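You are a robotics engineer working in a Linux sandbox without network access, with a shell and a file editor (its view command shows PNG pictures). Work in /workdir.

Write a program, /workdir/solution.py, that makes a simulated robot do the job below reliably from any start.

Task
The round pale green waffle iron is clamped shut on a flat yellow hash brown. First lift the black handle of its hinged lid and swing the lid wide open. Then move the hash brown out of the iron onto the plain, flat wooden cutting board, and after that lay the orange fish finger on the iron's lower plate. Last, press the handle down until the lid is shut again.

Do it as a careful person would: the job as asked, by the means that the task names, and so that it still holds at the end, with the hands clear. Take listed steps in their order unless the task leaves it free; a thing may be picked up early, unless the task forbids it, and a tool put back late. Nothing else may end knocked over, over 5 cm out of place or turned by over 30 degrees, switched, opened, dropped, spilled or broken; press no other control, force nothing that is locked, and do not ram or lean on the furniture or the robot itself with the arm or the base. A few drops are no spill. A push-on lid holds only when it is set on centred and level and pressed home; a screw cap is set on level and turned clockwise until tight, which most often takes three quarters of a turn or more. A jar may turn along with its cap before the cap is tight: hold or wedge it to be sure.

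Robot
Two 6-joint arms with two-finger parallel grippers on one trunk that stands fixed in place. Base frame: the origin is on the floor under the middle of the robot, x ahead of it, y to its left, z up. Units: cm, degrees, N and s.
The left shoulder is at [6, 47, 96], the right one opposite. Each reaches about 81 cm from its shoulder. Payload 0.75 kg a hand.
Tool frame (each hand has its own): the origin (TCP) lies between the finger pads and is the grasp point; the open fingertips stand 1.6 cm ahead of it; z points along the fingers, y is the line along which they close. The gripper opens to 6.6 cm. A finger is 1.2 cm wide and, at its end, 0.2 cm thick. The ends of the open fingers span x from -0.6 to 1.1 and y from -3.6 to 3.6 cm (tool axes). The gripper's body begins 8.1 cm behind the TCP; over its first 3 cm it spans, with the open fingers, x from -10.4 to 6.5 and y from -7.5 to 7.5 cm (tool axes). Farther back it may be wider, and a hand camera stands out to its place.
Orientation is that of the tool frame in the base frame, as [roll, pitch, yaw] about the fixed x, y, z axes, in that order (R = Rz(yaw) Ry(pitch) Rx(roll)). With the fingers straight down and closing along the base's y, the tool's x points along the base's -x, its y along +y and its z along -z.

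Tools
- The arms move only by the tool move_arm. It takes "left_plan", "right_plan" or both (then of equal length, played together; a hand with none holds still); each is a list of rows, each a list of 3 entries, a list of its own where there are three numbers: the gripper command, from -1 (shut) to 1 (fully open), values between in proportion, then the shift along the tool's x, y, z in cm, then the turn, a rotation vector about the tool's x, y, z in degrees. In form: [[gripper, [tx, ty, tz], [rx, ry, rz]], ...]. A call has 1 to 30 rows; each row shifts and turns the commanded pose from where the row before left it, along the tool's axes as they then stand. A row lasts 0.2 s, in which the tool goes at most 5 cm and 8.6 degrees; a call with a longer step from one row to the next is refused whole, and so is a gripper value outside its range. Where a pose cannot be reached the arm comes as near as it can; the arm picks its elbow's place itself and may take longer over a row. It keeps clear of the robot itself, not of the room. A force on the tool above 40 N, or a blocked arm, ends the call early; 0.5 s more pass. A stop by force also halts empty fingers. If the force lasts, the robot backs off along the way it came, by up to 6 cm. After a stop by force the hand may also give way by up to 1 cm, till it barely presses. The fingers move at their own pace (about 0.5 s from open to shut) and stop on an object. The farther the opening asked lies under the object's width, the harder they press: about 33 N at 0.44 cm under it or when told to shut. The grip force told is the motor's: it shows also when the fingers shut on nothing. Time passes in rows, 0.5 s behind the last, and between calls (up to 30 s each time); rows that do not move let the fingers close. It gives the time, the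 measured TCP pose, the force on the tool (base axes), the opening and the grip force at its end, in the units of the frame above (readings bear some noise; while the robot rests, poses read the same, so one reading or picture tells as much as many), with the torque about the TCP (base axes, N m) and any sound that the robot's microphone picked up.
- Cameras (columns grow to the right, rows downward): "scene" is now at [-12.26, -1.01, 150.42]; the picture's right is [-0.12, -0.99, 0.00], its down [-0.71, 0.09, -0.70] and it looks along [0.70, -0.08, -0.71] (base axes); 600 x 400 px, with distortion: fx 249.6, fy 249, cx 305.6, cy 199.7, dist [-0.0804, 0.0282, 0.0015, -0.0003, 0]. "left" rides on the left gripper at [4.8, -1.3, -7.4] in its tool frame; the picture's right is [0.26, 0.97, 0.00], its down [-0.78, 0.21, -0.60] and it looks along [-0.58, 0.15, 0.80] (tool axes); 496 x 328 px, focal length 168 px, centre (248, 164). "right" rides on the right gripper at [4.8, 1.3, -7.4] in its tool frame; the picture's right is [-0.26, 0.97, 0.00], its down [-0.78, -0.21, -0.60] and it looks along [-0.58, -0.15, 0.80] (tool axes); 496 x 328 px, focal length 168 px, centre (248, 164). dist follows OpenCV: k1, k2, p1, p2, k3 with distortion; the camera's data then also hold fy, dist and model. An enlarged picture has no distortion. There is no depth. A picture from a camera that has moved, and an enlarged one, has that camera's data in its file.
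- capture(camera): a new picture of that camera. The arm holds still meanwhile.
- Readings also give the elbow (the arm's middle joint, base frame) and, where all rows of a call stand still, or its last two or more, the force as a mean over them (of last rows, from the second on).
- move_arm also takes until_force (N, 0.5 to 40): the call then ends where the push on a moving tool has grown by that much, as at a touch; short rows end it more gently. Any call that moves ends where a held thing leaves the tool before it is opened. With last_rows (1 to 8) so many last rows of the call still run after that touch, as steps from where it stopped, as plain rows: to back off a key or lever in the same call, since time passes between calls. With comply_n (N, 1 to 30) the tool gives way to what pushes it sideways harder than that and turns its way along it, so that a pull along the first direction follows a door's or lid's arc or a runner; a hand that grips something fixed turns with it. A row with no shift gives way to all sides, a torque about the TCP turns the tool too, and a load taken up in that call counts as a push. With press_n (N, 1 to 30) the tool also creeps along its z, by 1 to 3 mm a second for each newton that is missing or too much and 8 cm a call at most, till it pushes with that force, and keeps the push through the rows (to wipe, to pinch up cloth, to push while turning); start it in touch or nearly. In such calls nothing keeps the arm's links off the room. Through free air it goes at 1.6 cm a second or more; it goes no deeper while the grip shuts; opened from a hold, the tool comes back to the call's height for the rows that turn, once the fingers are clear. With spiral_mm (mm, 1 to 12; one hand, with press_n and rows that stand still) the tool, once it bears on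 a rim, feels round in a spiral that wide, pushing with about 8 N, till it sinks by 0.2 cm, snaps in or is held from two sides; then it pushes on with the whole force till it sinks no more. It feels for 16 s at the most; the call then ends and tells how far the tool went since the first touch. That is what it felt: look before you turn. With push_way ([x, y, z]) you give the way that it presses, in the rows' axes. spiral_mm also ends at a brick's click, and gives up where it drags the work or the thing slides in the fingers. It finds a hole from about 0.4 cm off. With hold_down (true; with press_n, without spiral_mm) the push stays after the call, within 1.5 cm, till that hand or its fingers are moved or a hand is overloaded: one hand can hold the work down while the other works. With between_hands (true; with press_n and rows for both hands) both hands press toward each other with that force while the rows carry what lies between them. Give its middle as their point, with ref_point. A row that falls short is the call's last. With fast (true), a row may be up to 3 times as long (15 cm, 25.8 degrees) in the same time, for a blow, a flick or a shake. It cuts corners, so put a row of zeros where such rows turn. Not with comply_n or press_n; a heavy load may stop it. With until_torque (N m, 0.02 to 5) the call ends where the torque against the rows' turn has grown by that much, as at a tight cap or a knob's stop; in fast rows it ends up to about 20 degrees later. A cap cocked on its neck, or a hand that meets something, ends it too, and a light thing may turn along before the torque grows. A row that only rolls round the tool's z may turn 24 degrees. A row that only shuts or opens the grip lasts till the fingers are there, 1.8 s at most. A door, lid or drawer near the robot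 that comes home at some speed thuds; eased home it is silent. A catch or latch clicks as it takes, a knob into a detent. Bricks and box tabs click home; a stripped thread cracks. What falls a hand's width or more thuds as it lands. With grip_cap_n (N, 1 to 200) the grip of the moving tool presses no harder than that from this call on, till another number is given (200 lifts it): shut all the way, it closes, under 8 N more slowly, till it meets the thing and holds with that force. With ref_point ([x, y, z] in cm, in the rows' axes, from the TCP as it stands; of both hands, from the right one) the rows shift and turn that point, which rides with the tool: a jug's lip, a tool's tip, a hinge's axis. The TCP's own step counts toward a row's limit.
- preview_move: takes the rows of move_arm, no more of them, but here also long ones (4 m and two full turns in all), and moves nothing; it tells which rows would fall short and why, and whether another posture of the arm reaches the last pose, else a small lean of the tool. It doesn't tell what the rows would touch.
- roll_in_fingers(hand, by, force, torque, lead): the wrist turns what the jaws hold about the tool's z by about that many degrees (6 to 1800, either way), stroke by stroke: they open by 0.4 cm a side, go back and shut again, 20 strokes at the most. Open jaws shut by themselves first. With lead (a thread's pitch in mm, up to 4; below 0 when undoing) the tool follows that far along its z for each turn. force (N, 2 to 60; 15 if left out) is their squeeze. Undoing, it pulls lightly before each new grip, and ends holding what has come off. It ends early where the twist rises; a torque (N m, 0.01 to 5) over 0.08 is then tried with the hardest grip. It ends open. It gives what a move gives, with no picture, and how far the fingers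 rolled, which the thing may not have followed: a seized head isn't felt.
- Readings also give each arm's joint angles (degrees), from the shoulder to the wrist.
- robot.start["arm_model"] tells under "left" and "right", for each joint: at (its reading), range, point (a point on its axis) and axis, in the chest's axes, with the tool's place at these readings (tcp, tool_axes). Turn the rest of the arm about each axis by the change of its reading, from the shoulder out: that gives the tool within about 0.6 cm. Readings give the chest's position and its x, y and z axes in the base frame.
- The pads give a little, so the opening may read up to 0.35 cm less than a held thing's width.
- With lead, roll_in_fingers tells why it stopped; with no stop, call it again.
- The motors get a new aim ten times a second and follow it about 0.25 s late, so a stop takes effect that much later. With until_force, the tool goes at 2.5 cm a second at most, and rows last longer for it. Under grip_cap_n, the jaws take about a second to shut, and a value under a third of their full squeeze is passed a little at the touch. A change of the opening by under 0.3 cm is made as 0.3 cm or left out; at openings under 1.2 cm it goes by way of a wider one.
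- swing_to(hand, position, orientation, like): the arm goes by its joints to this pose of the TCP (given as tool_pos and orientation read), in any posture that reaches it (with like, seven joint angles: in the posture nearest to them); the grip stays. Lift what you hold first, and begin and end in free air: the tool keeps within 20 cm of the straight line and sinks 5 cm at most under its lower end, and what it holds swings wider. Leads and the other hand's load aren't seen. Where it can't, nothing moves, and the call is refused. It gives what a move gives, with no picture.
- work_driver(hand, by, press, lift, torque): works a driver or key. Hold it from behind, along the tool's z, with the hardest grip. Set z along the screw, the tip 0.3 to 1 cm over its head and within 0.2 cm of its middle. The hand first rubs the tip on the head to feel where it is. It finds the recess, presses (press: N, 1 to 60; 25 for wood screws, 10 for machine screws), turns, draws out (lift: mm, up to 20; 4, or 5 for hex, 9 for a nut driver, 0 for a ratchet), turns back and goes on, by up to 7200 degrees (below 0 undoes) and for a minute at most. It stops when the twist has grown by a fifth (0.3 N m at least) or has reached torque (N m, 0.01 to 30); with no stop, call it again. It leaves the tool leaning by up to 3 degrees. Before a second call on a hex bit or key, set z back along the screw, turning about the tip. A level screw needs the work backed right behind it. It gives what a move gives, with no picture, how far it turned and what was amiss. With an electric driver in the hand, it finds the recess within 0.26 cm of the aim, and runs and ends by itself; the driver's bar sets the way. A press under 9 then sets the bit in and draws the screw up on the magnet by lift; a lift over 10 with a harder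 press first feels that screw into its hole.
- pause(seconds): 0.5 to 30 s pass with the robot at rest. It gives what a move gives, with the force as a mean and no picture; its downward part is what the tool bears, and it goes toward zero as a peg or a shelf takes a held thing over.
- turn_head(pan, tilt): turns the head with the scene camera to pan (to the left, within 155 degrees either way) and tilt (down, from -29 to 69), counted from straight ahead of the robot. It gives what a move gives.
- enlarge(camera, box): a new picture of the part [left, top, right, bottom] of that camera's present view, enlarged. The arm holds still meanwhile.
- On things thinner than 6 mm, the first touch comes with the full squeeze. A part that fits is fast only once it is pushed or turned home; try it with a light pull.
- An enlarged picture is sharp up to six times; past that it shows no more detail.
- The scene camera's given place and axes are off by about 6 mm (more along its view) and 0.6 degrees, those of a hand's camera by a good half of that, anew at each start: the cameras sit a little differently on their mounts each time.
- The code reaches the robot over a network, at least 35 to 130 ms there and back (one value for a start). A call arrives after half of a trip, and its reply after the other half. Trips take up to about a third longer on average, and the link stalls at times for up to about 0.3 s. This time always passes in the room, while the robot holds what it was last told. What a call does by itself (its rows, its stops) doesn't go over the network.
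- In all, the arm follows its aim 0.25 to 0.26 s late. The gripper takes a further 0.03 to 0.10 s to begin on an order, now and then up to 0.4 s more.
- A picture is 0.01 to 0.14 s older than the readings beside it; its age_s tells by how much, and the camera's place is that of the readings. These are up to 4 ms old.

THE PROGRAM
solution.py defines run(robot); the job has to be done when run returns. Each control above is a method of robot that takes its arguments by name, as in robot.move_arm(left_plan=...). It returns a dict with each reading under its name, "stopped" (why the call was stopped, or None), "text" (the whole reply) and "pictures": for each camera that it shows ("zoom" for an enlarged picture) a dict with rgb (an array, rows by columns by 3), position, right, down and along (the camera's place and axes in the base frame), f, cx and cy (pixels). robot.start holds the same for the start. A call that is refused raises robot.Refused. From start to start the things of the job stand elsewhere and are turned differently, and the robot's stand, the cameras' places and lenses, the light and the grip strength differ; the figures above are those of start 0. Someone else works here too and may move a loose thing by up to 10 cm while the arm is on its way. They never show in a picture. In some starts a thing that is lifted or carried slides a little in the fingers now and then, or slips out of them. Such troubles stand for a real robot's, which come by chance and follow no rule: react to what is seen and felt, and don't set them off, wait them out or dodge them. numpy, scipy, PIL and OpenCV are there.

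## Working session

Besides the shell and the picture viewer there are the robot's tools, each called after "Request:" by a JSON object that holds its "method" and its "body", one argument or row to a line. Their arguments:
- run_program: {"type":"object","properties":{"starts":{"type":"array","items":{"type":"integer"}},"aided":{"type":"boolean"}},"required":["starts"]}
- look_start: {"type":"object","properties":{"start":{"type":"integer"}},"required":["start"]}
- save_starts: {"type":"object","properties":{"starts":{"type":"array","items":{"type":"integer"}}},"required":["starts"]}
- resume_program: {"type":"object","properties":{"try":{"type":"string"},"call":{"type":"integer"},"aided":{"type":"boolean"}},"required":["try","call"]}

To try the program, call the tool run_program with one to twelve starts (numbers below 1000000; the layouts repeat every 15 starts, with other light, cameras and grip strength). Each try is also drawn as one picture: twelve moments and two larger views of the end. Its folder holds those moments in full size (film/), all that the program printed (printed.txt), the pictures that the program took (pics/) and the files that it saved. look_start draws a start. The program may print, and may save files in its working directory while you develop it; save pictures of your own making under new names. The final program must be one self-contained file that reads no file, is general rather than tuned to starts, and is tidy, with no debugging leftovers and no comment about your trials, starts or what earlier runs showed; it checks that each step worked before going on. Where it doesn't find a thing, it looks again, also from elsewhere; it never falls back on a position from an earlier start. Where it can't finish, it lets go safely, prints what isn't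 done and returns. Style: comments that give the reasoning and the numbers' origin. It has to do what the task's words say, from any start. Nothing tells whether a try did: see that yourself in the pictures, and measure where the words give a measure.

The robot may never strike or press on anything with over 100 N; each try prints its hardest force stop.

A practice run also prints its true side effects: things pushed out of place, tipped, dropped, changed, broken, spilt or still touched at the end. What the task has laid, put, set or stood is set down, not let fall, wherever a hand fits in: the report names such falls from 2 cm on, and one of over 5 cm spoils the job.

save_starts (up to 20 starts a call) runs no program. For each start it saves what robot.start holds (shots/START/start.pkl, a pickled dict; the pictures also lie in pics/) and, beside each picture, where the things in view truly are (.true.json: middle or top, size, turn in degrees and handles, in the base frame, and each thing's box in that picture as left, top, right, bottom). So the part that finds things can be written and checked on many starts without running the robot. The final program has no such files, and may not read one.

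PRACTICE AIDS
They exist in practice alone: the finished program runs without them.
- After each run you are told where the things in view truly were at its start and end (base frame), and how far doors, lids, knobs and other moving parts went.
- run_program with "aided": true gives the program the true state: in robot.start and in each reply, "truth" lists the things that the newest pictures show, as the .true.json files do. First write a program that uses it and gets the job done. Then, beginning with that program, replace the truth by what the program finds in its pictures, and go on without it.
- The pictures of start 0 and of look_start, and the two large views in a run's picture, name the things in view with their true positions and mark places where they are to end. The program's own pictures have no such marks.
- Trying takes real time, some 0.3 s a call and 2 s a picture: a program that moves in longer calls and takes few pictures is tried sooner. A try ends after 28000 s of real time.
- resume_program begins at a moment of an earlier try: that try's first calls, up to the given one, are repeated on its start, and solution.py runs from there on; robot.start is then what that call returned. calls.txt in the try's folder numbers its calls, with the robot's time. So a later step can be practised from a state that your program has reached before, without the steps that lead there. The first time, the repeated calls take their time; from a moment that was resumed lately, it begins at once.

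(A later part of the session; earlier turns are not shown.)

View /workdir/tmp/m0.png

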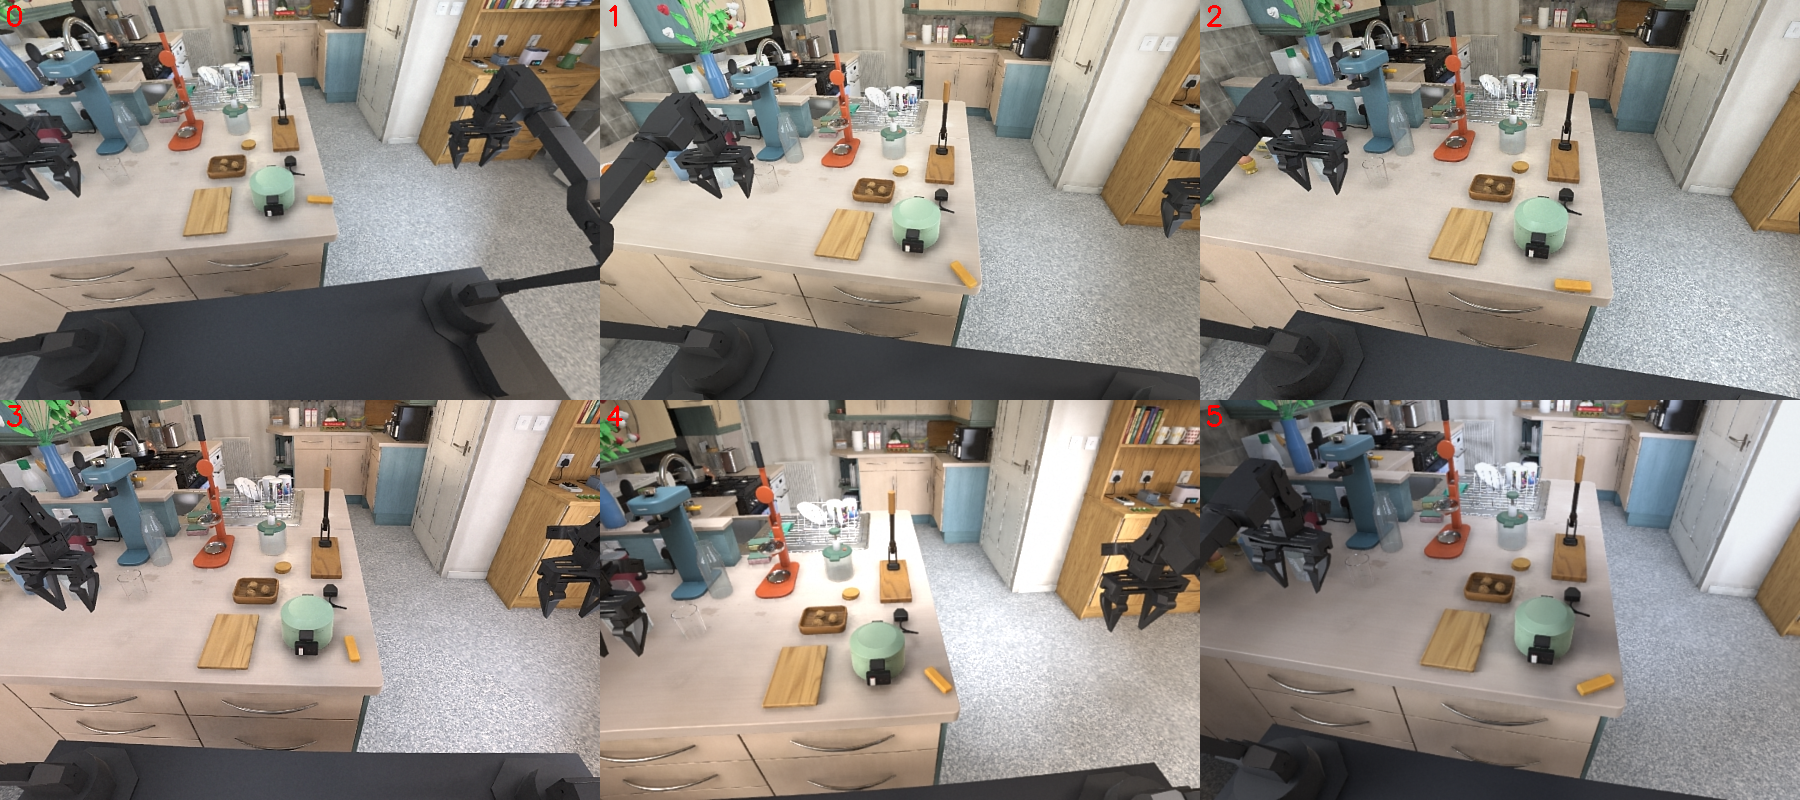

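View /workdir/tmp/m6.png

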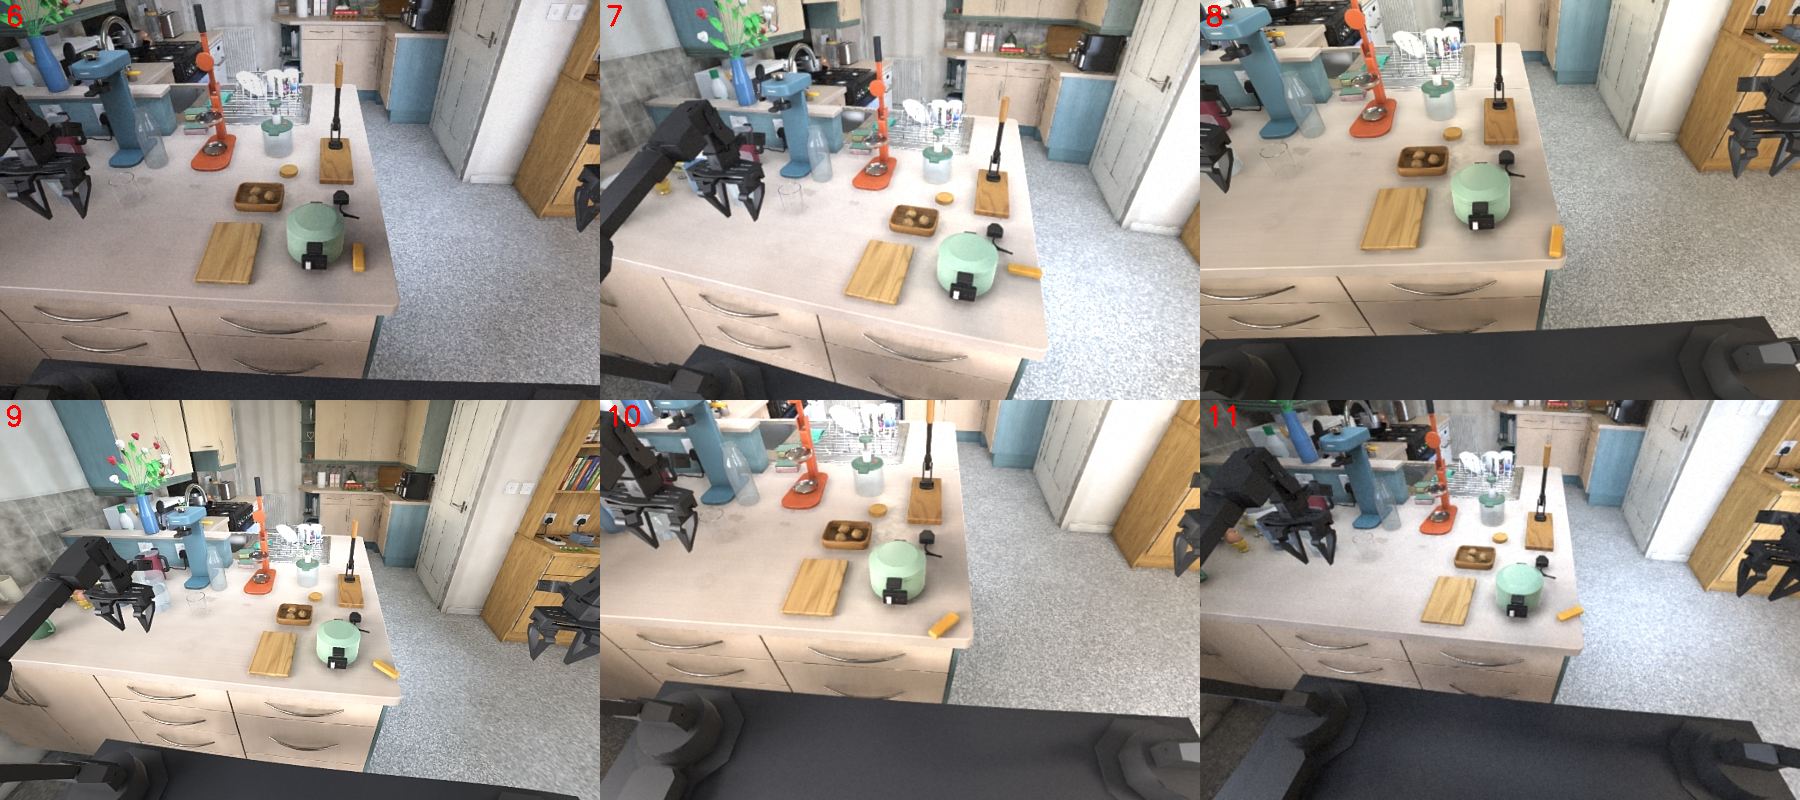

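```bash
cd /workdir; cat > solution.py <<'EOF'
import numpy as np, pickle
from scipy.spatial.transform import Rotation as Rot

def pose(r, h):
    return np.array(r[h+'_tool_pos']), Rot.from_euler('xyz', r[h+'_orientation'], degrees=True).as_matrix()

def rows(p0,R0,p1,R1,g,step=4.0,ang=7.5):
    rv=Rot.from_matrix(R0.T@R1).as_rotvec()
    n=int(max(1,np.ceil(np.linalg.norm(p1-p0)/step),np.ceil(np.degrees(np.linalg.norm(rv))/ang)))
    out=[];R=R0
    for i in range(n):
        out.append([g,list(R.T@(p1-p0)/n),list(np.degrees(rv)/n)])
        R=R@Rot.from_rotvec(rv/n).as_matrix()
    return out

def frame(z,y):
    z=np.array(z,float);z/=np.linalg.norm(z);y=np.array(y,float);y-=z*(y@z);y/=np.linalg.norm(y)
    return np.column_stack([np.cross(y,z),y,z])

def run(robot):
    r=robot.start
    print([m for m in dir(robot) if not m.startswith('_')])
    z=robot.enlarge(camera='scene',box=[225,150,325,225])
    print({k:v for k,v in z['pictures']['zoom'].items() if k!='rgb'}, z['pictures']['zoom']['rgb'].shape)
    print(z['text'])
    def go(h,p,R,g=1):
        nonlocal r
        p0,R0=pose(r,h)
        r=robot.move_arm(**{h+'_plan':rows(p0,R0,np.array(p,float),R,g)})
        print(r['text']); print(list(r['pictures'].keys()), list(r.keys()))
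    go('right',[36,-14,112],frame([0.3,0.3,-1],[-0.7,0.7,0]))
    robot.capture(camera='right')
    go('right',[38,-12,103],frame([0.6,0.6,-0.5],[-0.7,0.7,0]))
    robot.capture(camera='right')
    robot.enlarge(camera='right',box=[150,60,350,200])
    go('right',[38,-13,100],frame([0.,1,-0.3],[-1,0,0]))
    robot.capture(camera='right')
    robot.enlarge(camera='right',box=[150,60,350,200])
    robot.capture(camera='scene')
EOF
```

```text
(no output)
```

Request:
{"method": "run_program", "body": {
  "starts": [0],
  "aided": true
}}

```text
start 0: the program ran to its end; ended at 5 s after 10 calls; force stops 0; side effects: none; picture: runs/002_start0/film.png
truly, at the start (base frame, cm): waffle iron lid middle [46.8, 2.0, 99.5], turned to -0.0 degrees (shut 0.0, open 100.0); small wooden board top [44.0, 23.0, 92.2], turned 0.0 degrees; fish finger middle [44.1, -13.3, 91.8], turned 79.0 degrees; small wooden board middle [44.0, 23.0, 91.6], turned 0.0 degrees; juice glass middle [63.0, 59.0, 95.3], turned -90.0 degrees
truly, at the end (base frame, cm): waffle iron lid middle [46.8, 2.0, 99.5], turned to -0.0 degrees (shut 0.0, open 100.0); small wooden board top [44.0, 23.0, 92.2], turned 0.0 degrees; fish finger middle [44.1, -13.3, 91.8], turned 79.0 degrees; waffle iron switch middle [38.5, 3.4, 93.6], turned to -11.0 degrees (shut -11.0, open 11.0); waffle iron middle [47.0, 2.0, 94.6], turned -90.0 degrees; waffle iron cord middle [55.0, -2.0, 94.4]; waffle iron plug middle [65.2, -5.0, 92.5], turned -89.0 degrees; baking unit top drawer middle [49.5, 11.8, 77.1], slid to 0.0 (shut 0.0, open 37.0); small wooden board middle [44.0, 23.0, 91.6], turned 0.0 degrees; walnut middle [65.0, 16.0, 92.9], turned 0.0 degrees; juice glass middle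 [63.0, 59.0, 95.3], turned -90.0 degrees; walnut middle [62.8, 20.5, 92.9], turned -120.0 degrees; oak nut tray middle [65.0, 19.0, 92.5], turned -90.0 degrees; walnut middle [67.2, 20.5, 92.9], turned 120.0 degrees
truly, parts that move: waffle iron lid turns from 0 (shut) to 100 (open) degrees: -0 at the start, -0 to -0 on the way, -0 at the end; waffle iron switch turns from -11 (shut) to 11 (open) degrees: -11 at the start, -11 to -11 on the way, -11 at the end; baking unit top drawer slides from 0 (shut) to 370 (open) mm: 0 at the start, 0 to 0 on the way, 0 at the end
ce: 0.0
left_joint angles: [-0.2, -19.3, 0.0, 90.8, 0.1, 108.8, -0.2]
left_elbow: [1.69, 46.99, 126.29]
right_tool_pos: [38.49, -11.57, 103.47]
right_orientation: [-179.8, 60.1, -134.9]
right_wrist_force: [2.9, 4.6, 3.6]
right_ft_torque: [-0.18, 0.13, -0.2]
right_grip_width: 6.6
right_grip_force: 0.1
right_joint angles: [48.9, -4.3, 0.0, 119.8, -38.3, 5.7, 40.1]
right_elbow: [8.4, -44.22, 126.4]
right joints allow a turn about the tool's z of: [140.0, -230.0]
chest position: [0.01, -0.0, 96.0]
chest axes: [[1.0, 0.0, 0.0], [0.0, 1.0, 0.0], [0.0, 0.0, 1.0]]
head pan, tilt: [-6.8, 45.5]
[] ['stopped', 'text', 't', 'left_tool_pos', 'left_orientation', 'left_wrist_force', 'left_ft_torque', 'left_grip_width', 'left_grip_force', 'left_joint angles', 'left_elbow', 'right_tool_pos', 'right_orientation', 'right_wrist_force', 'right_ft_torque', 'right_grip_width', 'right_grip_force', 'right_joint angles', 'right_elbow', "right joints allow a turn about the tool's z of", 'chest position', 'chest axes', 'head pan, tilt', 'truth', 'pictures']
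t: 5.3
left_tool_pos: [30.05, 47.07, 115.85]
left_orientation: [-179.9, -0.3, -180.0]
left_wrist_force: [-0.9, -0.1, -1.0]
left_ft_torque: [0.03, -0.21, 0.02]
left_grip_width: 6.6
left_grip_force: 0.0
left_joint angles: [-0.2, -19.3, 0.0, 90.7, 0.1, 108.8, -0.2]
left_elbow: [1.69, 46.99, 126.29]
right_tool_pos: [38.19, -11.39, 103.3]
right_orientation: [-179.4, 60.9, -133.1]
right_wrist_force: [0.0, 7.1, 3.8]
right_ft_torque: [-0.29, 0.11, -0.19]
right_grip_width: 6.6
right_grip_force: 0.0
right_joint angles: [48.8, -4.3, 0.0, 120.7, -39.1, 3.7, 39.9]
right_elbow: [8.4, -44.22, 126.4]
right hand out of reach, approached as far as the arm can: row 1 (row 1: the arm can't take that pose from this posture; short by 0.4 cm and 5.0 degrees)
right joints allow a turn about the tool's z of: [160.0, -220.0]
chest position: [0.01, -0.0, 96.0]
chest axes: [[1.0, 0.0, 0.0], [0.0, 1.0, 0.0], [0.0, 0.0, 1.0]]
head pan, tilt: [-6.8, 45.5]
[] ['stopped', 'text', 't', 'left_tool_pos', 'left_orientation', 'left_wrist_force', 'left_ft_torque', 'left_grip_width', 'left_grip_force', 'left_joint angles', 'left_elbow', 'right_tool_pos', 'right_orientation', 'right_wrist_force', 'right_ft_torque', 'right_grip_width', 'right_grip_force', 'right_joint angles', 'right_elbow', 'right hand out of reach, approached as far as the arm can', "right joints allow a turn about the tool's z of", 'chest position', 'chest axes', 'head pan, tilt', 'truth', 'pictures']
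```

```bash
cd /workdir; ls -R runs/002_start0; cat runs/002_start0/calls.txt; head -c 3500 runs/002_start0/printed.txt
```

```text
runs/002_start0:
calls.txt
film
film.png
pics
printed.txt
solution.py

runs/002_start0/film:
00_0s.png
01_0s.png
02_5s.png
03_5s.png
04_5s.png
05_5s.png
06_5s.png
07_5s.png
08_5s.png
09_5s.png
10_5s.png
11_5s.png

runs/002_start0/pics:
000_left.json
000_left.png
000_right.json
000_right.png
000_scene.json
000_scene.png
001_zoom.json
001_zoom.png
003_right.json
003_right.png
005_right.json
005_right.png
006_zoom.json
006_zoom.png
009_right.json
009_right.png
010_zoom.json
010_zoom.png
011_scene.json
011_scene.png
1 0.1 s enlarge
2 2.4 s move_arm
3 2.5 s capture
4 4.4 s move_arm
5 4.5 s capture
6 4.5 s enlarge
7 5.3 s move_arm
8 5.3 s capture
9 5.4 s enlarge
10 5.4 s capture
['Refused', 'start']
{'position': array([-12.26,  -1.01, 150.42]), 'right': array([-0.1191, -0.9929,  0.    ]), 'down': array([-0.7081,  0.085 , -0.701 ]), 'along': array([ 0.696 , -0.0835, -0.7131]), 'f': 1300.3, 'cx': 461.5, 'cy': 262.6, 'age_s': 0.105} (396, 600, 3)
5.21 times; it has an f, cx and cy of its own
t: 2.4
left_tool_pos: [30.06, 47.06, 115.85]
left_orientation: [-179.9, -0.3, -180.0]
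left_wrist_force: [-0.9, -1.2, -1.6]
left_ft_torque: [0.05, -0.24, 0.04]
left_grip_width: 6.6
left_grip_force: 0.0
left_joint angles: [-0.2, -19.3, 0.0, 90.8, 0.1, 108.8, -0.2]
left_elbow: [1.69, 46.99, 126.29]
right_tool_pos: [35.86, -14.39, 111.58]
right_orientation: [-179.6, 21.8, -135.3]
right_wrist_force: [-10.1, -12.2, -9.8]
right_ft_torque: [-0.2, 0.32, 0.0]
right_grip_width: 6.6
right_grip_force: 0.0
right_joint angles: [48.3, 2.3, 0.0, 79.3, -1.7, 76.8, 3.6]
right_elbow: [10.81, -41.68, 125.71]
right joints allow a turn about the tool's z of: [170.0, -170.0]
chest position: [0.01, -0.0, 96.0]
chest axes: [[1.0, 0.0, 0.0], [0.0, 1.0, 0.0], [0.0, 0.0, 1.0]]
head pan, tilt: [-6.8, 45.5]
[] ['stopped', 'text', 't', 'left_tool_pos', 'left_orientation', 'left_wrist_force', 'left_ft_torque', 'left_grip_width', 'left_grip_force', 'left_joint angles', 'left_elbow', 'right_tool_pos', 'right_orientation', 'right_wrist_force', 'right_ft_torque', 'right_grip_width', 'right_grip_force', 'right_joint angles', 'right_elbow', "right joints allow a turn about the tool's z of", 'chest position', 'chest axes', 'head pan, tilt', 'truth', 'pictures']
t: 4.4
left_tool_pos: [30.06, 47.06, 115.85]
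left_orientation: [-179.9, -0.3, -180.0]
left_wrist_force: [-0.2, -0.4, -1.3]
left_ft_torque: [0.05, -0.18, 0.01]
left_grip_width: 6.6
left_grip_force: 0.0
left_joint angles: [-0.2, -19.3, 0.0, 90.8, 0.1, 108.8, -0.2]
left_elbow: [1.69, 46.99, 126.29]
right_tool_pos: [38.49, -11.57, 103.47]
right_orientation: [-179.8, 60.1, -134.9]
right_wrist_force: [2.9, 4.6, 3.6]
right_ft_torque: [-0.18, 0.13, -0.2]
right_grip_width: 6.6
right_grip_force: 0.1
right_joint angles: [48.9, -4.3, 0.0, 119.8, -38.3, 5.7, 40.1]
right_elbow: [8.4, -44.22, 126.4]
right joints allow a turn about the tool's z of: [140.0, -230.0]
chest position: [0.01, -0.0, 96.0]
chest axes: [[1.0, 0.0, 0.0], [0.0, 1.0, 0.0], [0.0, 0.0, 1.0]]
head pan, tilt: [-6.8, 45.5]
[] ['stopped', 'text', 't', 'left_tool_pos', 'left_orientation', 'left_wrist_force', 'left_ft_torque', 'left_grip_width', 'left_grip_force', 'left_joint angles', 'left_elbow', 'right_tool_pos', 'right_orientation', 'right_wrist_force', 'right_ft_torque', 'right_grip_width', 'right_grip_force', 'right_joint angles', 'right_elbow', "right joints allow a turn about the tool's z of", 'chest position', 'chest axes', 'head pan, tilt', 'truth', 'pictures']
t: 5.3
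left_tool_pos: [30.05, 47.07, 115.85]
left_orientation: [-179.9, -0.3, -180.0]
left_wrist_force: [-0.9, -0.1, -1.0]
left_ft_torque: [0.03, -0.21, 0.02]
left_grip_width: 6.6
left_grip_force: 0.0
left_joint angles: [-0.2, -19.3, 0.0, 90.7, 0.1, 108.8, -0.2]
left_elbow: [1.69, 46.99, 126.29]
right_tool_pos: [38.19, -11.39, 103.3]
right_orientation: [-179.4, 60.9, -133.1]
right_wrist_force: [0.0, 7.1, 3.8]
right_ft_torque: [-0.29, 0.11, -0.19]
right_grip_width: 6.6
right_grip_force: 0.0
right_joint angles: [48.8, -4.3, 0.0, 120.7, -39.1, 3.7, 39.9]
right_elbow: [8.4, -44.22, 126.4]
right hand out of reach, approached as far as the arm can: row 1 (row 1: the arm can't take that pose from this
```

View /workdir/runs/002_start0/film.png

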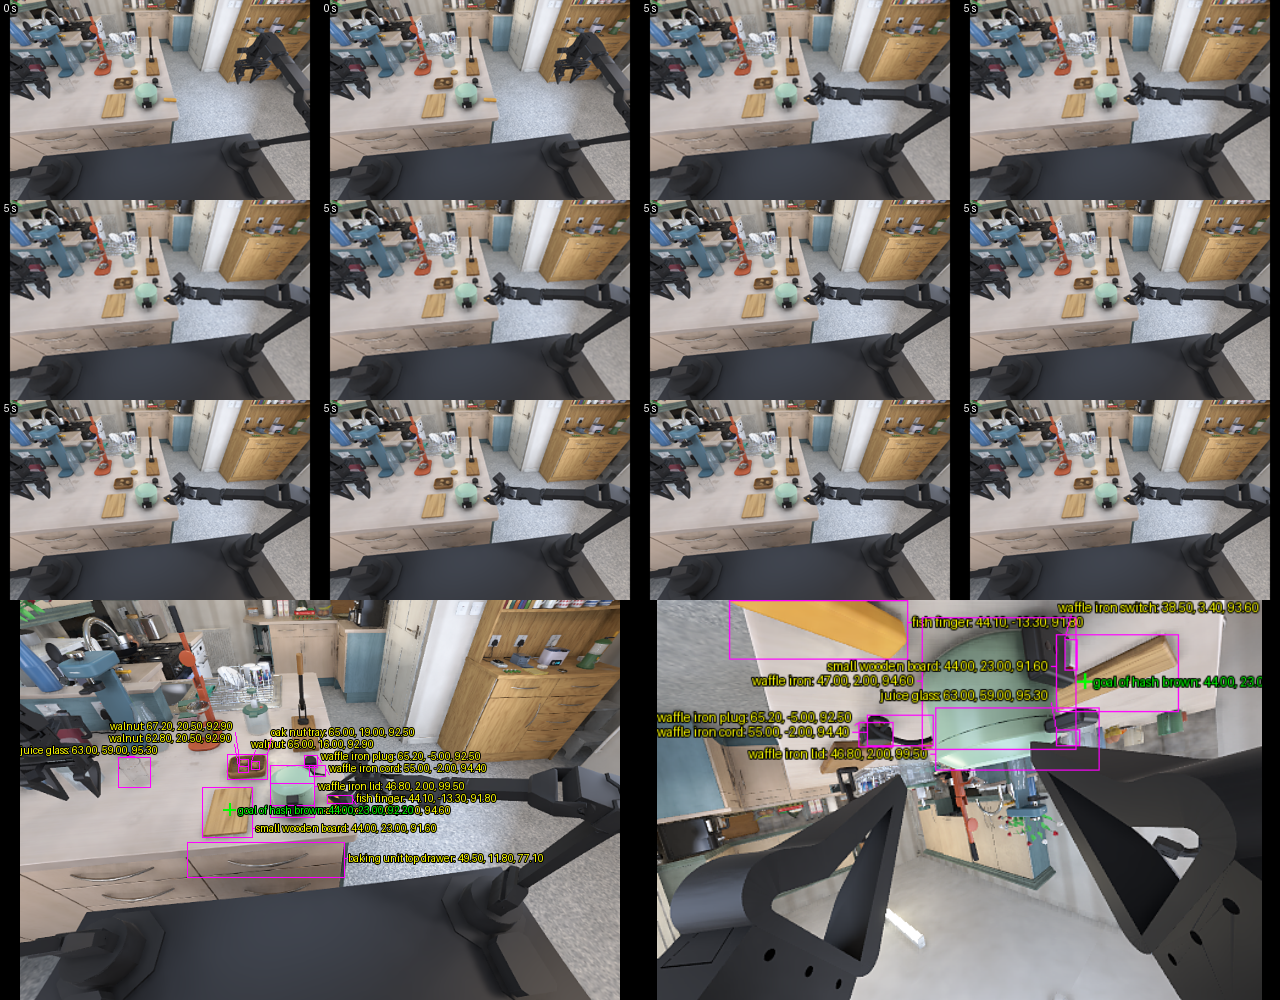

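```bash
cd /workdir; cat > mont.py <<'EOF'
import sys,cv2,numpy as np
def mont(files,out,cols=3,w=600,rot=False):
    ims=[]
    for f in files:
        im=cv2.imread(f)
        if rot and ('right' in f or 'left' in f): im=im[::-1,::-1].copy()
        im=cv2.resize(im,(w,int(w*2/3)),interpolation=cv2.INTER_CUBIC if im.shape[1]<w else cv2.INTER_AREA)
        cv2.putText(im,'/'.join(f.split('/')[-3:]).replace('/pics','').replace('.png',''),(5,18),0,0.55,(0,0,255),2)
        ims.append(im)
    while len(ims)%cols: ims.append(np.zeros_like(ims[0]))
    cv2.imwrite(out,np.vstack([np.hstack(ims[i:i+cols]) for i in range(0,len(ims),cols)]))
if __name__=='__main__':
    mont(sys.argv[4:],sys.argv[1],int(sys.argv[2]),int(sys.argv[3]))
EOF
P=runs/002_start0/pics; python3 mont.py tmp/a.png 2 750 $P/001_zoom.png $P/003_right.png $P/005_right.png $P/006_zoom.png
```

```text
(no output)
```

View /workdir/tmp/a.png

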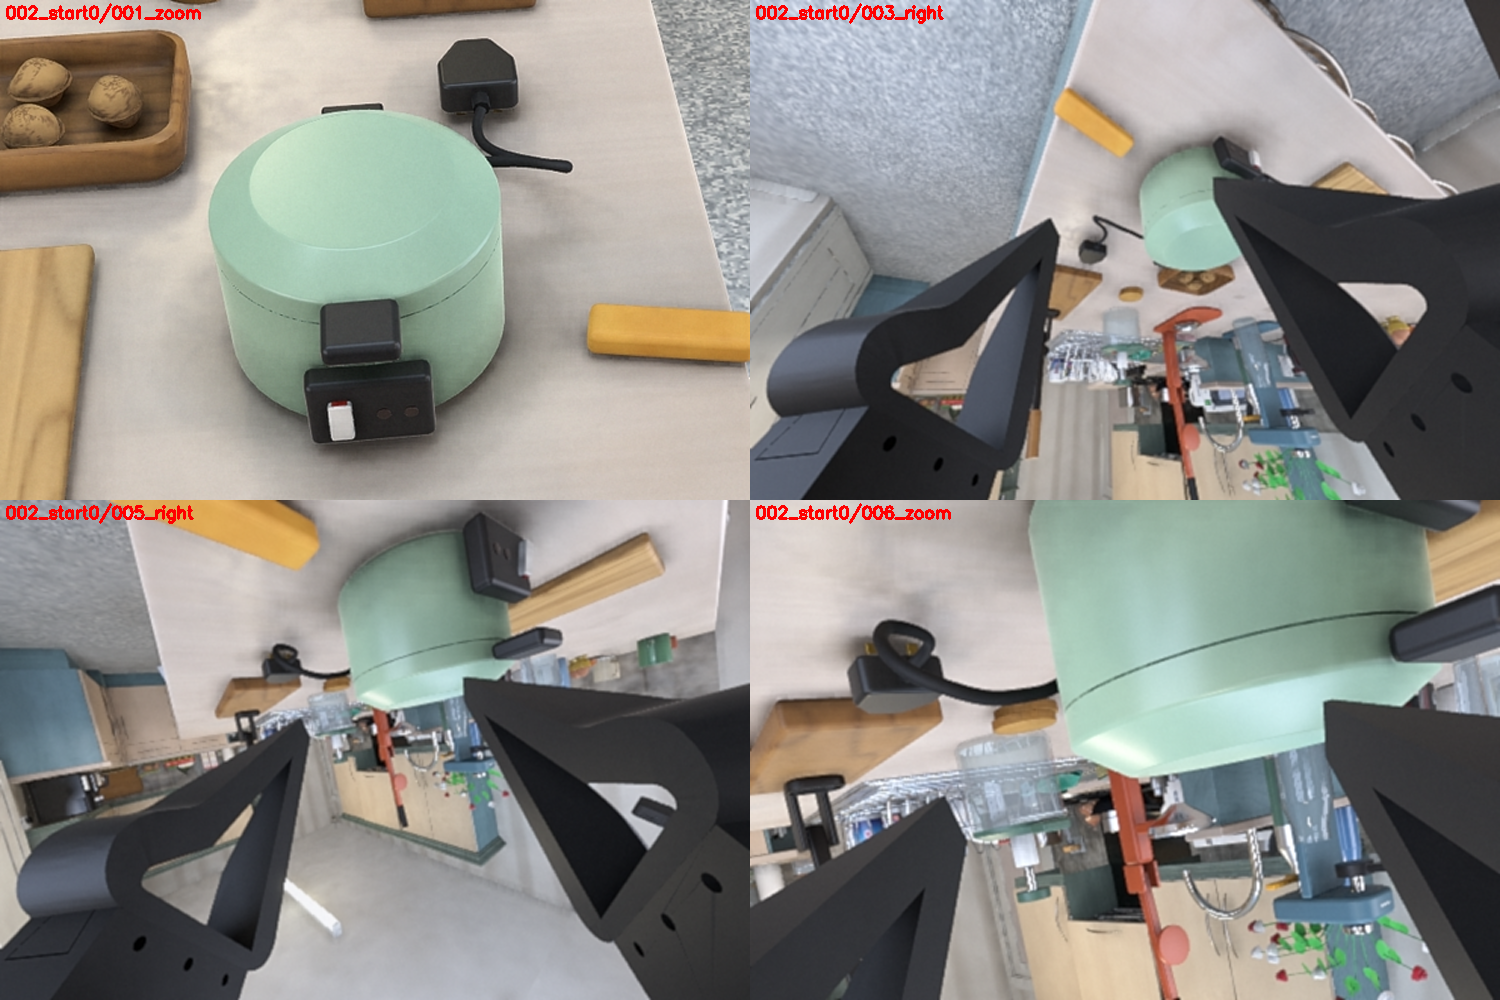

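```bash
cd /workdir; cat > solution.py <<'EOF'
import numpy as np, pickle, json
from scipy.spatial.transform import Rotation as Rot
np.set_printoptions(precision=2,suppress=True)
def pose(r, h):
    return np.array(r[h+'_tool_pos']), Rot.from_euler('xyz', r[h+'_orientation'], degrees=True).as_matrix()

def rows(p0,R0,p1,R1,g,step=4.0,ang=7.5):
    rv=Rot.from_matrix(R0.T@R1).as_rotvec()
    n=int(max(1,np.ceil(np.linalg.norm(p1-p0)/step),np.ceil(np.degrees(np.linalg.norm(rv))/ang)))
    out=[];R=R0
    for i in range(n):
        out.append([g,list(R.T@(p1-p0)/n),list(np.degrees(rv)/n)])
        R=R@Rot.from_rotvec(rv/n).as_matrix()
    return out

def frame(z,y):
    z=np.array(z,float);z/=np.linalg.norm(z);y=np.array(y,float);y-=z*(y@z);y/=np.linalg.norm(y)
    return np.column_stack([np.cross(y,z),y,z])

def run(robot):
    r=robot.start
    cmd={h:pose(r,h) for h in ('left','right')}
    def rep(h,tag=''):
        p,R=pose(r,h)
        print(tag,r['t'],h,'cmd',cmd[h][0],'err',p-cmd[h][0],'rot',np.degrees(Rot.from_matrix(R@cmd[h][1].T).as_rotvec()),'F',r[h+'_wrist_force'],'q',r[h+'_joint angles'],r['stopped'])
    def go(h,p,R=None,g=1,**k):
        nonlocal r
        p0,R0=cmd[h]
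        if R is None: R=R0
        r=robot.move_arm(**{h+'_plan':rows(p0,R0,np.array(p,float),R,g)},**k)
        cmd[h]=(np.array(p,float),R)
        rep(h)
    h='right'
    go(h,[32,2,110],frame([0.5,0,-0.87],[0,1,0]))
    for i in range(3): go(h,[32,2,110])
    r=robot.pause(seconds=2); rep(h,'pause')
    z=robot.capture(camera='right')
    for t in z['truth']: print(t)
    z=robot.enlarge(camera='scene',box=[215,130,345,217])
    for t in z['truth']: print(t)
    for d in ([0.3,0,0],[0.3,0,0],[0.3,0,0],[1,0,0],[-1,0,0],[-1,0,0],[0,1,0],[0,1,0],[0,-1,0],[0,-1,0],[0,0,1],[0,0,1],[0,0,-1],[0,0,-1],[0,0,-1],[0,0,-1]):
        go(h,cmd[h][0]+d)
    go(h,[34,2,104])
    robot.capture(camera='right')
    robot.enlarge(camera='scene',box=[215,130,345,217])
    go(h,[34,2,104],g=-1)
    robot.capture(camera='right')
    go(h,[34,2,104],g=0)
    robot.capture(camera='right')
    go(h,[30,-25,115],frame([0.3,0.3,-1],[-0.7,0.7,0]))
    h='left'
    go(h,[32,2,110],frame([0.5,0,-0.87],[0,1,0]))
    robot.capture(camera='left')
    robot.enlarge(camera='scene',box=[215,130,345,217])
    go(h,[34,2,104])
    robot.capture(camera='left')
    robot.enlarge(camera='scene',box=[215,130,345,217])
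EOF
```

```text
(no output)
```

Request:
{"method": "run_program", "body": {
  "starts": [0],
  "aided": true
}}

```text
start 0: the program ran to its end; ended at 31 s after 37 calls; force stops 0; side effects: none; picture: runs/003_start0/film.png
truly, at the start (base frame, cm): waffle iron lid middle [46.8, 2.0, 99.5], turned to -0.0 degrees (shut 0.0, open 100.0); small wooden board top [44.0, 23.0, 92.2], turned 0.0 degrees; fish finger middle [44.1, -13.3, 91.8], turned 79.0 degrees; small wooden board middle [44.0, 23.0, 91.6], turned 0.0 degrees; juice glass middle [63.0, 59.0, 95.3], turned -90.0 degrees
truly, at the end (base frame, cm): waffle iron lid middle [46.8, 2.0, 99.5], turned to -0.0 degrees (shut 0.0, open 100.0); small wooden board top [44.0, 23.0, 92.2], turned 0.0 degrees; fish finger middle [44.1, -13.3, 91.8], turned 79.0 degrees; waffle iron switch middle [38.5, 3.4, 93.6], turned to -11.0 degrees (shut -11.0, open 11.0); waffle iron middle [47.0, 2.0, 94.6], turned -90.0 degrees; waffle iron cord middle [55.0, -2.0, 94.4]; small wooden board middle [44.0, 23.0, 91.6], turned 0.0 degrees; baking unit top drawer middle [49.5, 11.8, 77.1], slid to 0.0 (shut 0.0, open 37.0); waffle iron plug middle [65.2, -5.0, 92.5], turned -89.0 degrees; walnut middle [65.0, 16.0, 92.9], turned 0.0 degrees; walnut middle [62.8, 20.5, 92.9], turned -120.0 degrees; oak nut tray middle [65.0, 19.0, 92.5], turned -90.0 degrees; walnut middle [67.2, 20.5, 92.9], turned 120.0 degrees
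truly, parts that move: waffle iron lid turns from 0 (shut) to 100 (open) degrees: -0 at the start, -0 to -0 on the way, -0 at the end; baking unit top drawer slides from 0 (shut) to 370 (open) mm: 0 at the start, 0 to 0 on the way, 0 at the end; waffle iron switch turns from -11 (shut) to 11 (open) degrees: -11 at the start, -11 to -11 on the way, -11 at the end
.9, 42.8, 0.0, 25.5, -29.7, 102.9, 63.3] None
 13.7 right cmd [ 31.9   3.  110. ] err [-0.82 -0.3  -0.85] rot [-1.04 -0.02 -0.1 ] F [-3.4, -16.1, -7.4] q [73.2, 45.6, 0.0, 17.2, -30.1, 106.4, 61.5] None
 14.5 right cmd [ 31.9   4.  110. ] err [-0.89 -1.21 -0.69] rot [-0.69 -0.11 -0.2 ] F [-2.9, -14.0, -3.5] q [73.3, 46.2, 0.0, 15.8, -30.2, 106.9, 61.3] None
 15.3 right cmd [ 31.9   3.  110. ] err [-0.98 -0.6  -2.61] rot [-2.96  0.45 -0.08] F [7.9, 31.0, 11.3] q [73.3, 41.2, 0.0, 29.1, -29.6, 101.5, 64.4] None
 16.1 right cmd [ 31.9   2.  110. ] err [-0.99 -0.61 -2.17] rot [-2.26  0.16  0.21] F [9.0, 33.1, 13.0] q [72.9, 36.1, 0.0, 37.6, -29.1, 97.8, 65.9] None
 16.9 right cmd [ 31.9   2.  111. ] err [-1.14 -1.03 -1.08] rot [-1.04  0.08  0.1 ] F [-8.9, -25.7, -14.3] q [72.9, 35.6, 0.0, 34.2, -29.1, 100.1, 64.7] None
 17.7 right cmd [ 31.9   2.  112. ] err [-1.14 -1.09 -0.73] rot [-0.69 -0.12  0.1 ] F [-7.7, -28.6, -14.9] q [72.9, 37.6, 0.0, 27.8, -29.6, 103.6, 62.6] None
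 18.4 right cmd [ 31.9   2.  111. ] err [-0.91 -0.64 -2.32] rot [-2.52  0.25  0.16] F [9.7, 34.6, 14.0] q [72.9, 37.7, 0.0, 32.9, -29.4, 100.6, 64.2] None
 19.2 right cmd [ 31.9   2.  110. ] err [-0.94 -0.75 -2.3 ] rot [-2.52  0.25  0.06] F [9.8, 33.3, 11.6] q [72.9, 35.9, 0.0, 38.1, -29.1, 97.7, 66.0] None
 19.9 right cmd [ 31.9   2.  109. ] err [-0.94 -0.76 -2.32] rot [-2.52  0.25  0.16] F [9.0, 32.9, 11.3] q [72.9, 34.8, 0.0, 42.2, -28.9, 95.1, 67.3] None
 20.7 right cmd [ 31.9   2.  108. ] err [-0.95 -0.83 -2.31] rot [-2.43  0.25  0.11] F [9.5, 31.9, 10.8] q [72.9, 33.9, 0.0, 45.6, -28.9, 92.8, 68.7] None
 21.7 right cmd [ 34.   2. 104.] err [-1.06 -1.   -1.89] rot [-2.09  0.26  0.11] F [7.6, 26.8, 6.7] q [70.7, 33.7, 0.0, 52.9, -28.6, 85.3, 70.3] None
 22.9 right cmd [ 34.   2. 104.] err [-1.01 -1.03 -2.07] rot [-2.    0.46  0.16] F [7.9, 24.0, 5.6] q [70.5, 33.6, 0.0, 53.2, -28.3, 85.0, 70.3] None
 24.2 right cmd [ 34.   2. 104.] err [-1.02 -1.04 -2.24] rot [-2.09  0.36  0.21] F [7.5, 20.2, 3.8] q [70.5, 33.6, 0.0, 53.6, -28.4, 84.6, 70.4] None
 26.4 right cmd [ 30. -25. 115.] err [-0.77 -0.75 -0.61] rot [-0.4   0.01 -0.22] F [7.6, 8.1, 8.2] q [42.0, -21.5, 0.0, 98.5, 0.8, 80.4, -2.9] None
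 29.4 left cmd [ 32.   2. 110.] err [ 0.09  0.22 -0.45] rot [ 0.95  0.08 -0.05] F [-6.4, 18.9, -9.7] q [70.3, 26.2, 0.0, 51.2, -28.2, 92.2, 66.1] None
 30.4 left cmd [ 34.   2. 104.] err [ 0.03 -0.02 -0.09] rot [ 0.87 -0.22 -0.  ] F [1.3, -4.6, 5.1] q [68.3, 26.6, 0.0, 61.4, -28.3, 81.8, 69.6] None
```

```bash
cd /workdir; cut -c1-330 runs/003_start0/printed.txt | head -42; P=runs/003_start0/pics; ls $P/*.png; python3 mont.py tmp/a.png 3 620 $(ls $P/*.png | tail -n +4)
```

```text
 3.2 right cmd [ 32.   2. 110.] err [ 0.02 -0.01 -0.29] rot [-0.52  0.09  0.  ] F [-7.3, -23.6, -12.1] q [71.9, 42.2, 0.0, 22.4, -29.2, 103.8, 61.6] None
 4.0 right cmd [ 32.   2. 110.] err [ 0.05  0.05 -0.52] rot [-0.78  0.19 -0.25] F [-6.0, -23.2, -10.3] q [71.9, 43.3, 0.0, 20.8, -29.4, 104.6, 61.4] None
 4.8 right cmd [ 32.   2. 110.] err [ 0.04  0.06 -0.5 ] rot [-0.78  0.09 -0.25] F [-6.5, -22.4, -10.2] q [71.9, 43.3, 0.0, 20.8, -29.4, 104.6, 61.4] None
 5.5 right cmd [ 32.   2. 110.] err [ 0.04  0.06 -0.49] rot [-0.78  0.09 -0.25] F [-6.0, -21.4, -8.8] q [71.9, 43.3, 0.0, 20.7, -29.4, 104.6, 61.4] None
pause 8.1 right cmd [ 32.   2. 110.] err [ 0.03  0.08 -0.47] rot [-0.69  0.09 -0.2 ] F [-4.7, -16.7, -6.6] q [71.9, 43.4, 0.0, 20.6, -29.4, 104.7, 61.4] None
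{'name': 'waffle iron lid', 'centre': [46.8, 2.0, 99.5], 'handles': [[38.2, 2.0, 99.2]], 'moves': 'turns', 'axis': [0.0, 1.0, 0.0], 'pivot': [54.8, 2.0, 98.4], 'now': -0.0, 'shut_open': [0.0, 100.0]}
{'name': 'small wooden board', 'top': [44.0, 23.0, 92.2], 'size': [19.0, 12.0], 'yaw': 0.0}
{'name': 'fish finger', 'centre': [44.1, -13.3, 91.8], 'size': [8.5, 2.6, 1.6], 'yaw': 79.0, 'tilt': 0, 'foot_top_z': [91.0, 92.6]}
{'name': 'waffle iron switch', 'centre': [38.5, 3.4, 93.6], 'handles': [[38.2, 3.4, 93.6]], 'moves': 'turns', 'axis': [0.0, -1.0, 0.0], 'pivot': [38.8, 3.4, 93.5], 'now': -11.0, 'shut_open': [-11.0, 11.0]}
{'name': 'waffle iron', 'centre': [47.0, 2.0, 94.6], 'size': [14.0, 16.4, 7.2], 'yaw': -90.0, 'tilt': 0, 'foot_top_z': [91.0, 98.2]}
{'name': 'waffle iron cord', 'centre': [55.0, -2.0, 94.4], 'corners': [[61.9, -5.0, 92.9], [55.1, 7.0, 92.6], [54.9, 6.6, 94.0], [53.1, -9.0, 95.6]], 'top_z': 97.3}
{'name': 'small wooden board', 'centre': [44.0, 23.0, 91.6], 'size': [20.0, 13.0, 1.2], 'yaw': 0.0, 'tilt': 0, 'foot_top_z': [91.0, 92.2]}
{'name': 'waffle iron plug', 'centre': [65.2, -5.0, 92.5], 'size': [4.6, 4.6, 3.0], 'yaw': -89.0, 'tilt': 0, 'foot_top_z': [91.0, 94.0]}
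{'name': 'baking unit top drawer', 'centre': [49.5, 11.8, 77.1], 'handles': [[29.2, 11.8, 80.2]], 'moves': 'slides', 'axis': [-1.0, 0.0, 0.0], 'now': 0.0, 'shut_open': [0.0, 37.0]}
{'name': 'walnut', 'centre': [65.0, 16.0, 92.9], 'size': [3.4, 2.8, 2.7], 'yaw': 0.0, 'tilt': 0, 'foot_top_z': [91.6, 94.3]}
{'name': 'walnut', 'centre': [62.8, 20.5, 92.9], 'size': [3.4, 2.8, 2.7], 'yaw': -120.0, 'tilt': 0, 'foot_top_z': [91.6, 94.3]}
{'name': 'oak nut tray', 'centre': [65.0, 19.0, 92.5], 'size': [14.0, 11.0, 3.0], 'yaw': -90.0, 'tilt': 0, 'foot_top_z': [91.0, 94.0]}
{'name': 'juice glass', 'centre': [63.0, 59.0, 95.3], 'size': [7.0, 6.8, 8.5], 'yaw': -90.0, 'tilt': 0, 'foot_top_z': [91.0, 99.5]}
{'name': 'walnut', 'centre': [67.2, 20.5, 92.9], 'size': [3.4, 2.8, 2.7], 'yaw': 120.0, 'tilt': 0, 'foot_top_z': [91.6, 94.3]}
{'name': 'waffle iron lid', 'centre': [46.8, 2.0, 99.5], 'handles': [[38.2, 2.0, 99.2]], 'moves': 'turns', 'axis': [0.0, 1.0, 0.0], 'pivot': [54.8, 2.0, 98.4], 'now': -0.0, 'shut_open': [0.0, 100.0]}
{'name': 'small wooden board', 'top': [44.0, 23.0, 92.2], 'size': [19.0, 12.0], 'yaw': 0.0}
{'name': 'fish finger', 'centre': [44.1, -13.3, 91.8], 'size': [8.5, 2.6, 1.6], 'yaw': 79.0, 'tilt': 0, 'foot_top_z': [91.0, 92.6]}
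{'name': 'waffle iron switch', 'centre': [38.5, 3.4, 93.6], 'handles': [[38.2, 3.4, 93.6]], 'moves': 'turns', 'axis': [0.0, -1.0, 0.0], 'pivot': [38.8, 3.4, 93.5], 'now': -11.0, 'shut_open': [-11.0, 11.0]}
{'name': 'waffle iron', 'centre': [47.0, 2.0, 94.6], 'size': [14.0, 16.4, 7.2], 'yaw': -90.0, 'tilt': 0, 'foot_top_z': [91.0, 98.2]}
{'name': 'waffle iron cord', 'centre': [55.0, -2.0, 94.4], 'corners': [[61.9, -5.0, 92.9], [55.1, 7.0, 92.6], [54.9, 6.6, 94.0], [53.1, -9.0, 95.6]], 'top_z': 97.3}
{'name': 'small wooden board', 'centre': [44.0, 23.0, 91.6], 'size': [20.0, 13.0, 1.2], 'yaw': 0.0, 'tilt': 0, 'foot_top_z': [91.0, 92.2]}
{'name': 'waffle iron plug', 'centre': [65.2, -5.0, 92.5], 'size': [4.6, 4.6, 3.0], 'yaw': -89.0, 'tilt': 0, 'foot_top_z': [91.0, 94.0]}
{'name': 'baking unit top drawer', 'centre': [49.5, 11.8, 77.1], 'handles': [[29.2, 11.8, 80.2]], 'moves': 'slides', 'axis': [-1.0, 0.0, 0.0], 'now': 0.0, 'shut_open': [0.0, 37.0]}
{'name': 'walnut', 'centre': [65.0, 16.0, 92.9], 'size': [3.4, 2.8, 2.7], 'yaw': 0.0, 'tilt': 0, 'foot_top_z': [91.6, 94.3]}
{'name': 'walnut', 'centre': [62.8, 20.5, 92.9], 'size': [3.4, 2.8, 2.7], 'yaw': -120.0, 'tilt': 0, 'foot_top_z': [91.6, 94.3]}
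{'name': 'oak nut tray', 'centre': [65.0, 19.0, 92.5], 'size': [14.0, 11.0, 3.0], 'yaw': -90.0, 'tilt': 0, 'foot_top_z': [91.0, 94.0]}
{'name': 'juice glass', 'centre': [63.0, 59.0, 95.3], 'size': [7.0, 6.8, 8.5], 'yaw': -90.0, 'tilt': 0, 'foot_top_z': [91.0, 99.5]}
{'name': 'walnut', 'centre': [67.2, 20.5, 92.9], 'size': [3.4, 2.8, 2.7], 'yaw': 120.0, 'tilt': 0, 'foot_top_z': [91.6, 94.3]}
 9.1 right cmd [ 32.3   2.  110. ] err [-0.25  0.29 -0.52] rot [-0.78  0.18  0.15] F [-5.8, -17.2, -6.7] q [71.9, 45.0, 0.0, 17.6, -29.5, 105.8, 60.4] None
 9.8 right cmd [ 32.6   2.  110. ] err [-0.26  0.24 -0.43] rot [-0.61  0.08  0.05] F [-2.6, -8.6, -1.4] q [71.6, 46.4, 0.0, 14.7, -29.7, 106.9, 59.5] None
 10.6 right cmd [ 32.9   2.  110. ] err [-0.26  0.12 -0.43] rot [-0.69  0.09 -0.2 ] F [-1.9, -5.1, 2.1] q [71.3, 46.6, 0.0, 14.2, -29.7, 107.1, 59.2] None
 11.3 right cmd [ 33.9   2.  110. ] err [-1.02  0.19 -0.6 ] rot [-0.61 -0.02 -0.05] F [-0.7, 1.2, 2.8] q [71.1, 47.6, 0.0, 12.6, -29.8, 107.4, 58.7] None
 12.1 right cmd [ 32.9   2.  110. ] err [-0.55  0.53 -2.49] rot [-2.61  0.36 -0.19] F [9.3, 25.8, 7.8] q [71.8, 45.5, 0.0, 20.7, -29.7, 104.3, 61.4] None
 13.0 right cmd [ 31.9   2.  110. ] err [-0.59  0.52 -2.32] rot [-2.61  0.26 -0.19] F [10.3, 31.3, 12.1] q [72.9, 42.8, 0.0, 25.5, -29.7, 102.9, 63.3] None
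 13.7 right cmd [ 31.9   3.  110. ] err [-0.82 -0.3  -0.85] rot [-1.04 -0.02 -0.1 ] F [-3.4, -16.1, -7.4] q [73.2, 45.6, 0.0, 17.2, -30.1, 106.4, 61.5] None
 14.5 right cmd [ 31.9   4.  110. ] err [-0.89 -1.21 -0.69] rot [-0.69 -0.11 -0.2 ] F [-2.9, -14.0, -3.5] q [73.3, 46.2, 0.0, 15.8, -30.2, 106.9, 61.3] None
 15.3 right cmd [ 31.9   3.  110. ] err [-0.98 -0.6  -2.61] rot [-2.96  0.45 -0.08] F [7.9, 31.0, 11.3] q [73.3, 41.2, 0.0, 29.1, -29.6, 101.5, 64.4] None
runs/003_start0/pics/000_left.png
runs/003_start0/pics/000_right.png
runs/003_start0/pics/000_scene.png
runs/003_start0/pics/007_right.png
runs/003_start0/pics/008_zoom.png
runs/003_start0/pics/029_right.png
runs/003_start0/pics/030_zoom.png
runs/003_start0/pics/032_right.png
runs/003_start0/pics/034_right.png
runs/003_start0/pics/038_left.png
runs/003_start0/pics/039_zoom.png
runs/003_start0/pics/041_left.png
runs/003_start0/pics/042_zoom.png
```

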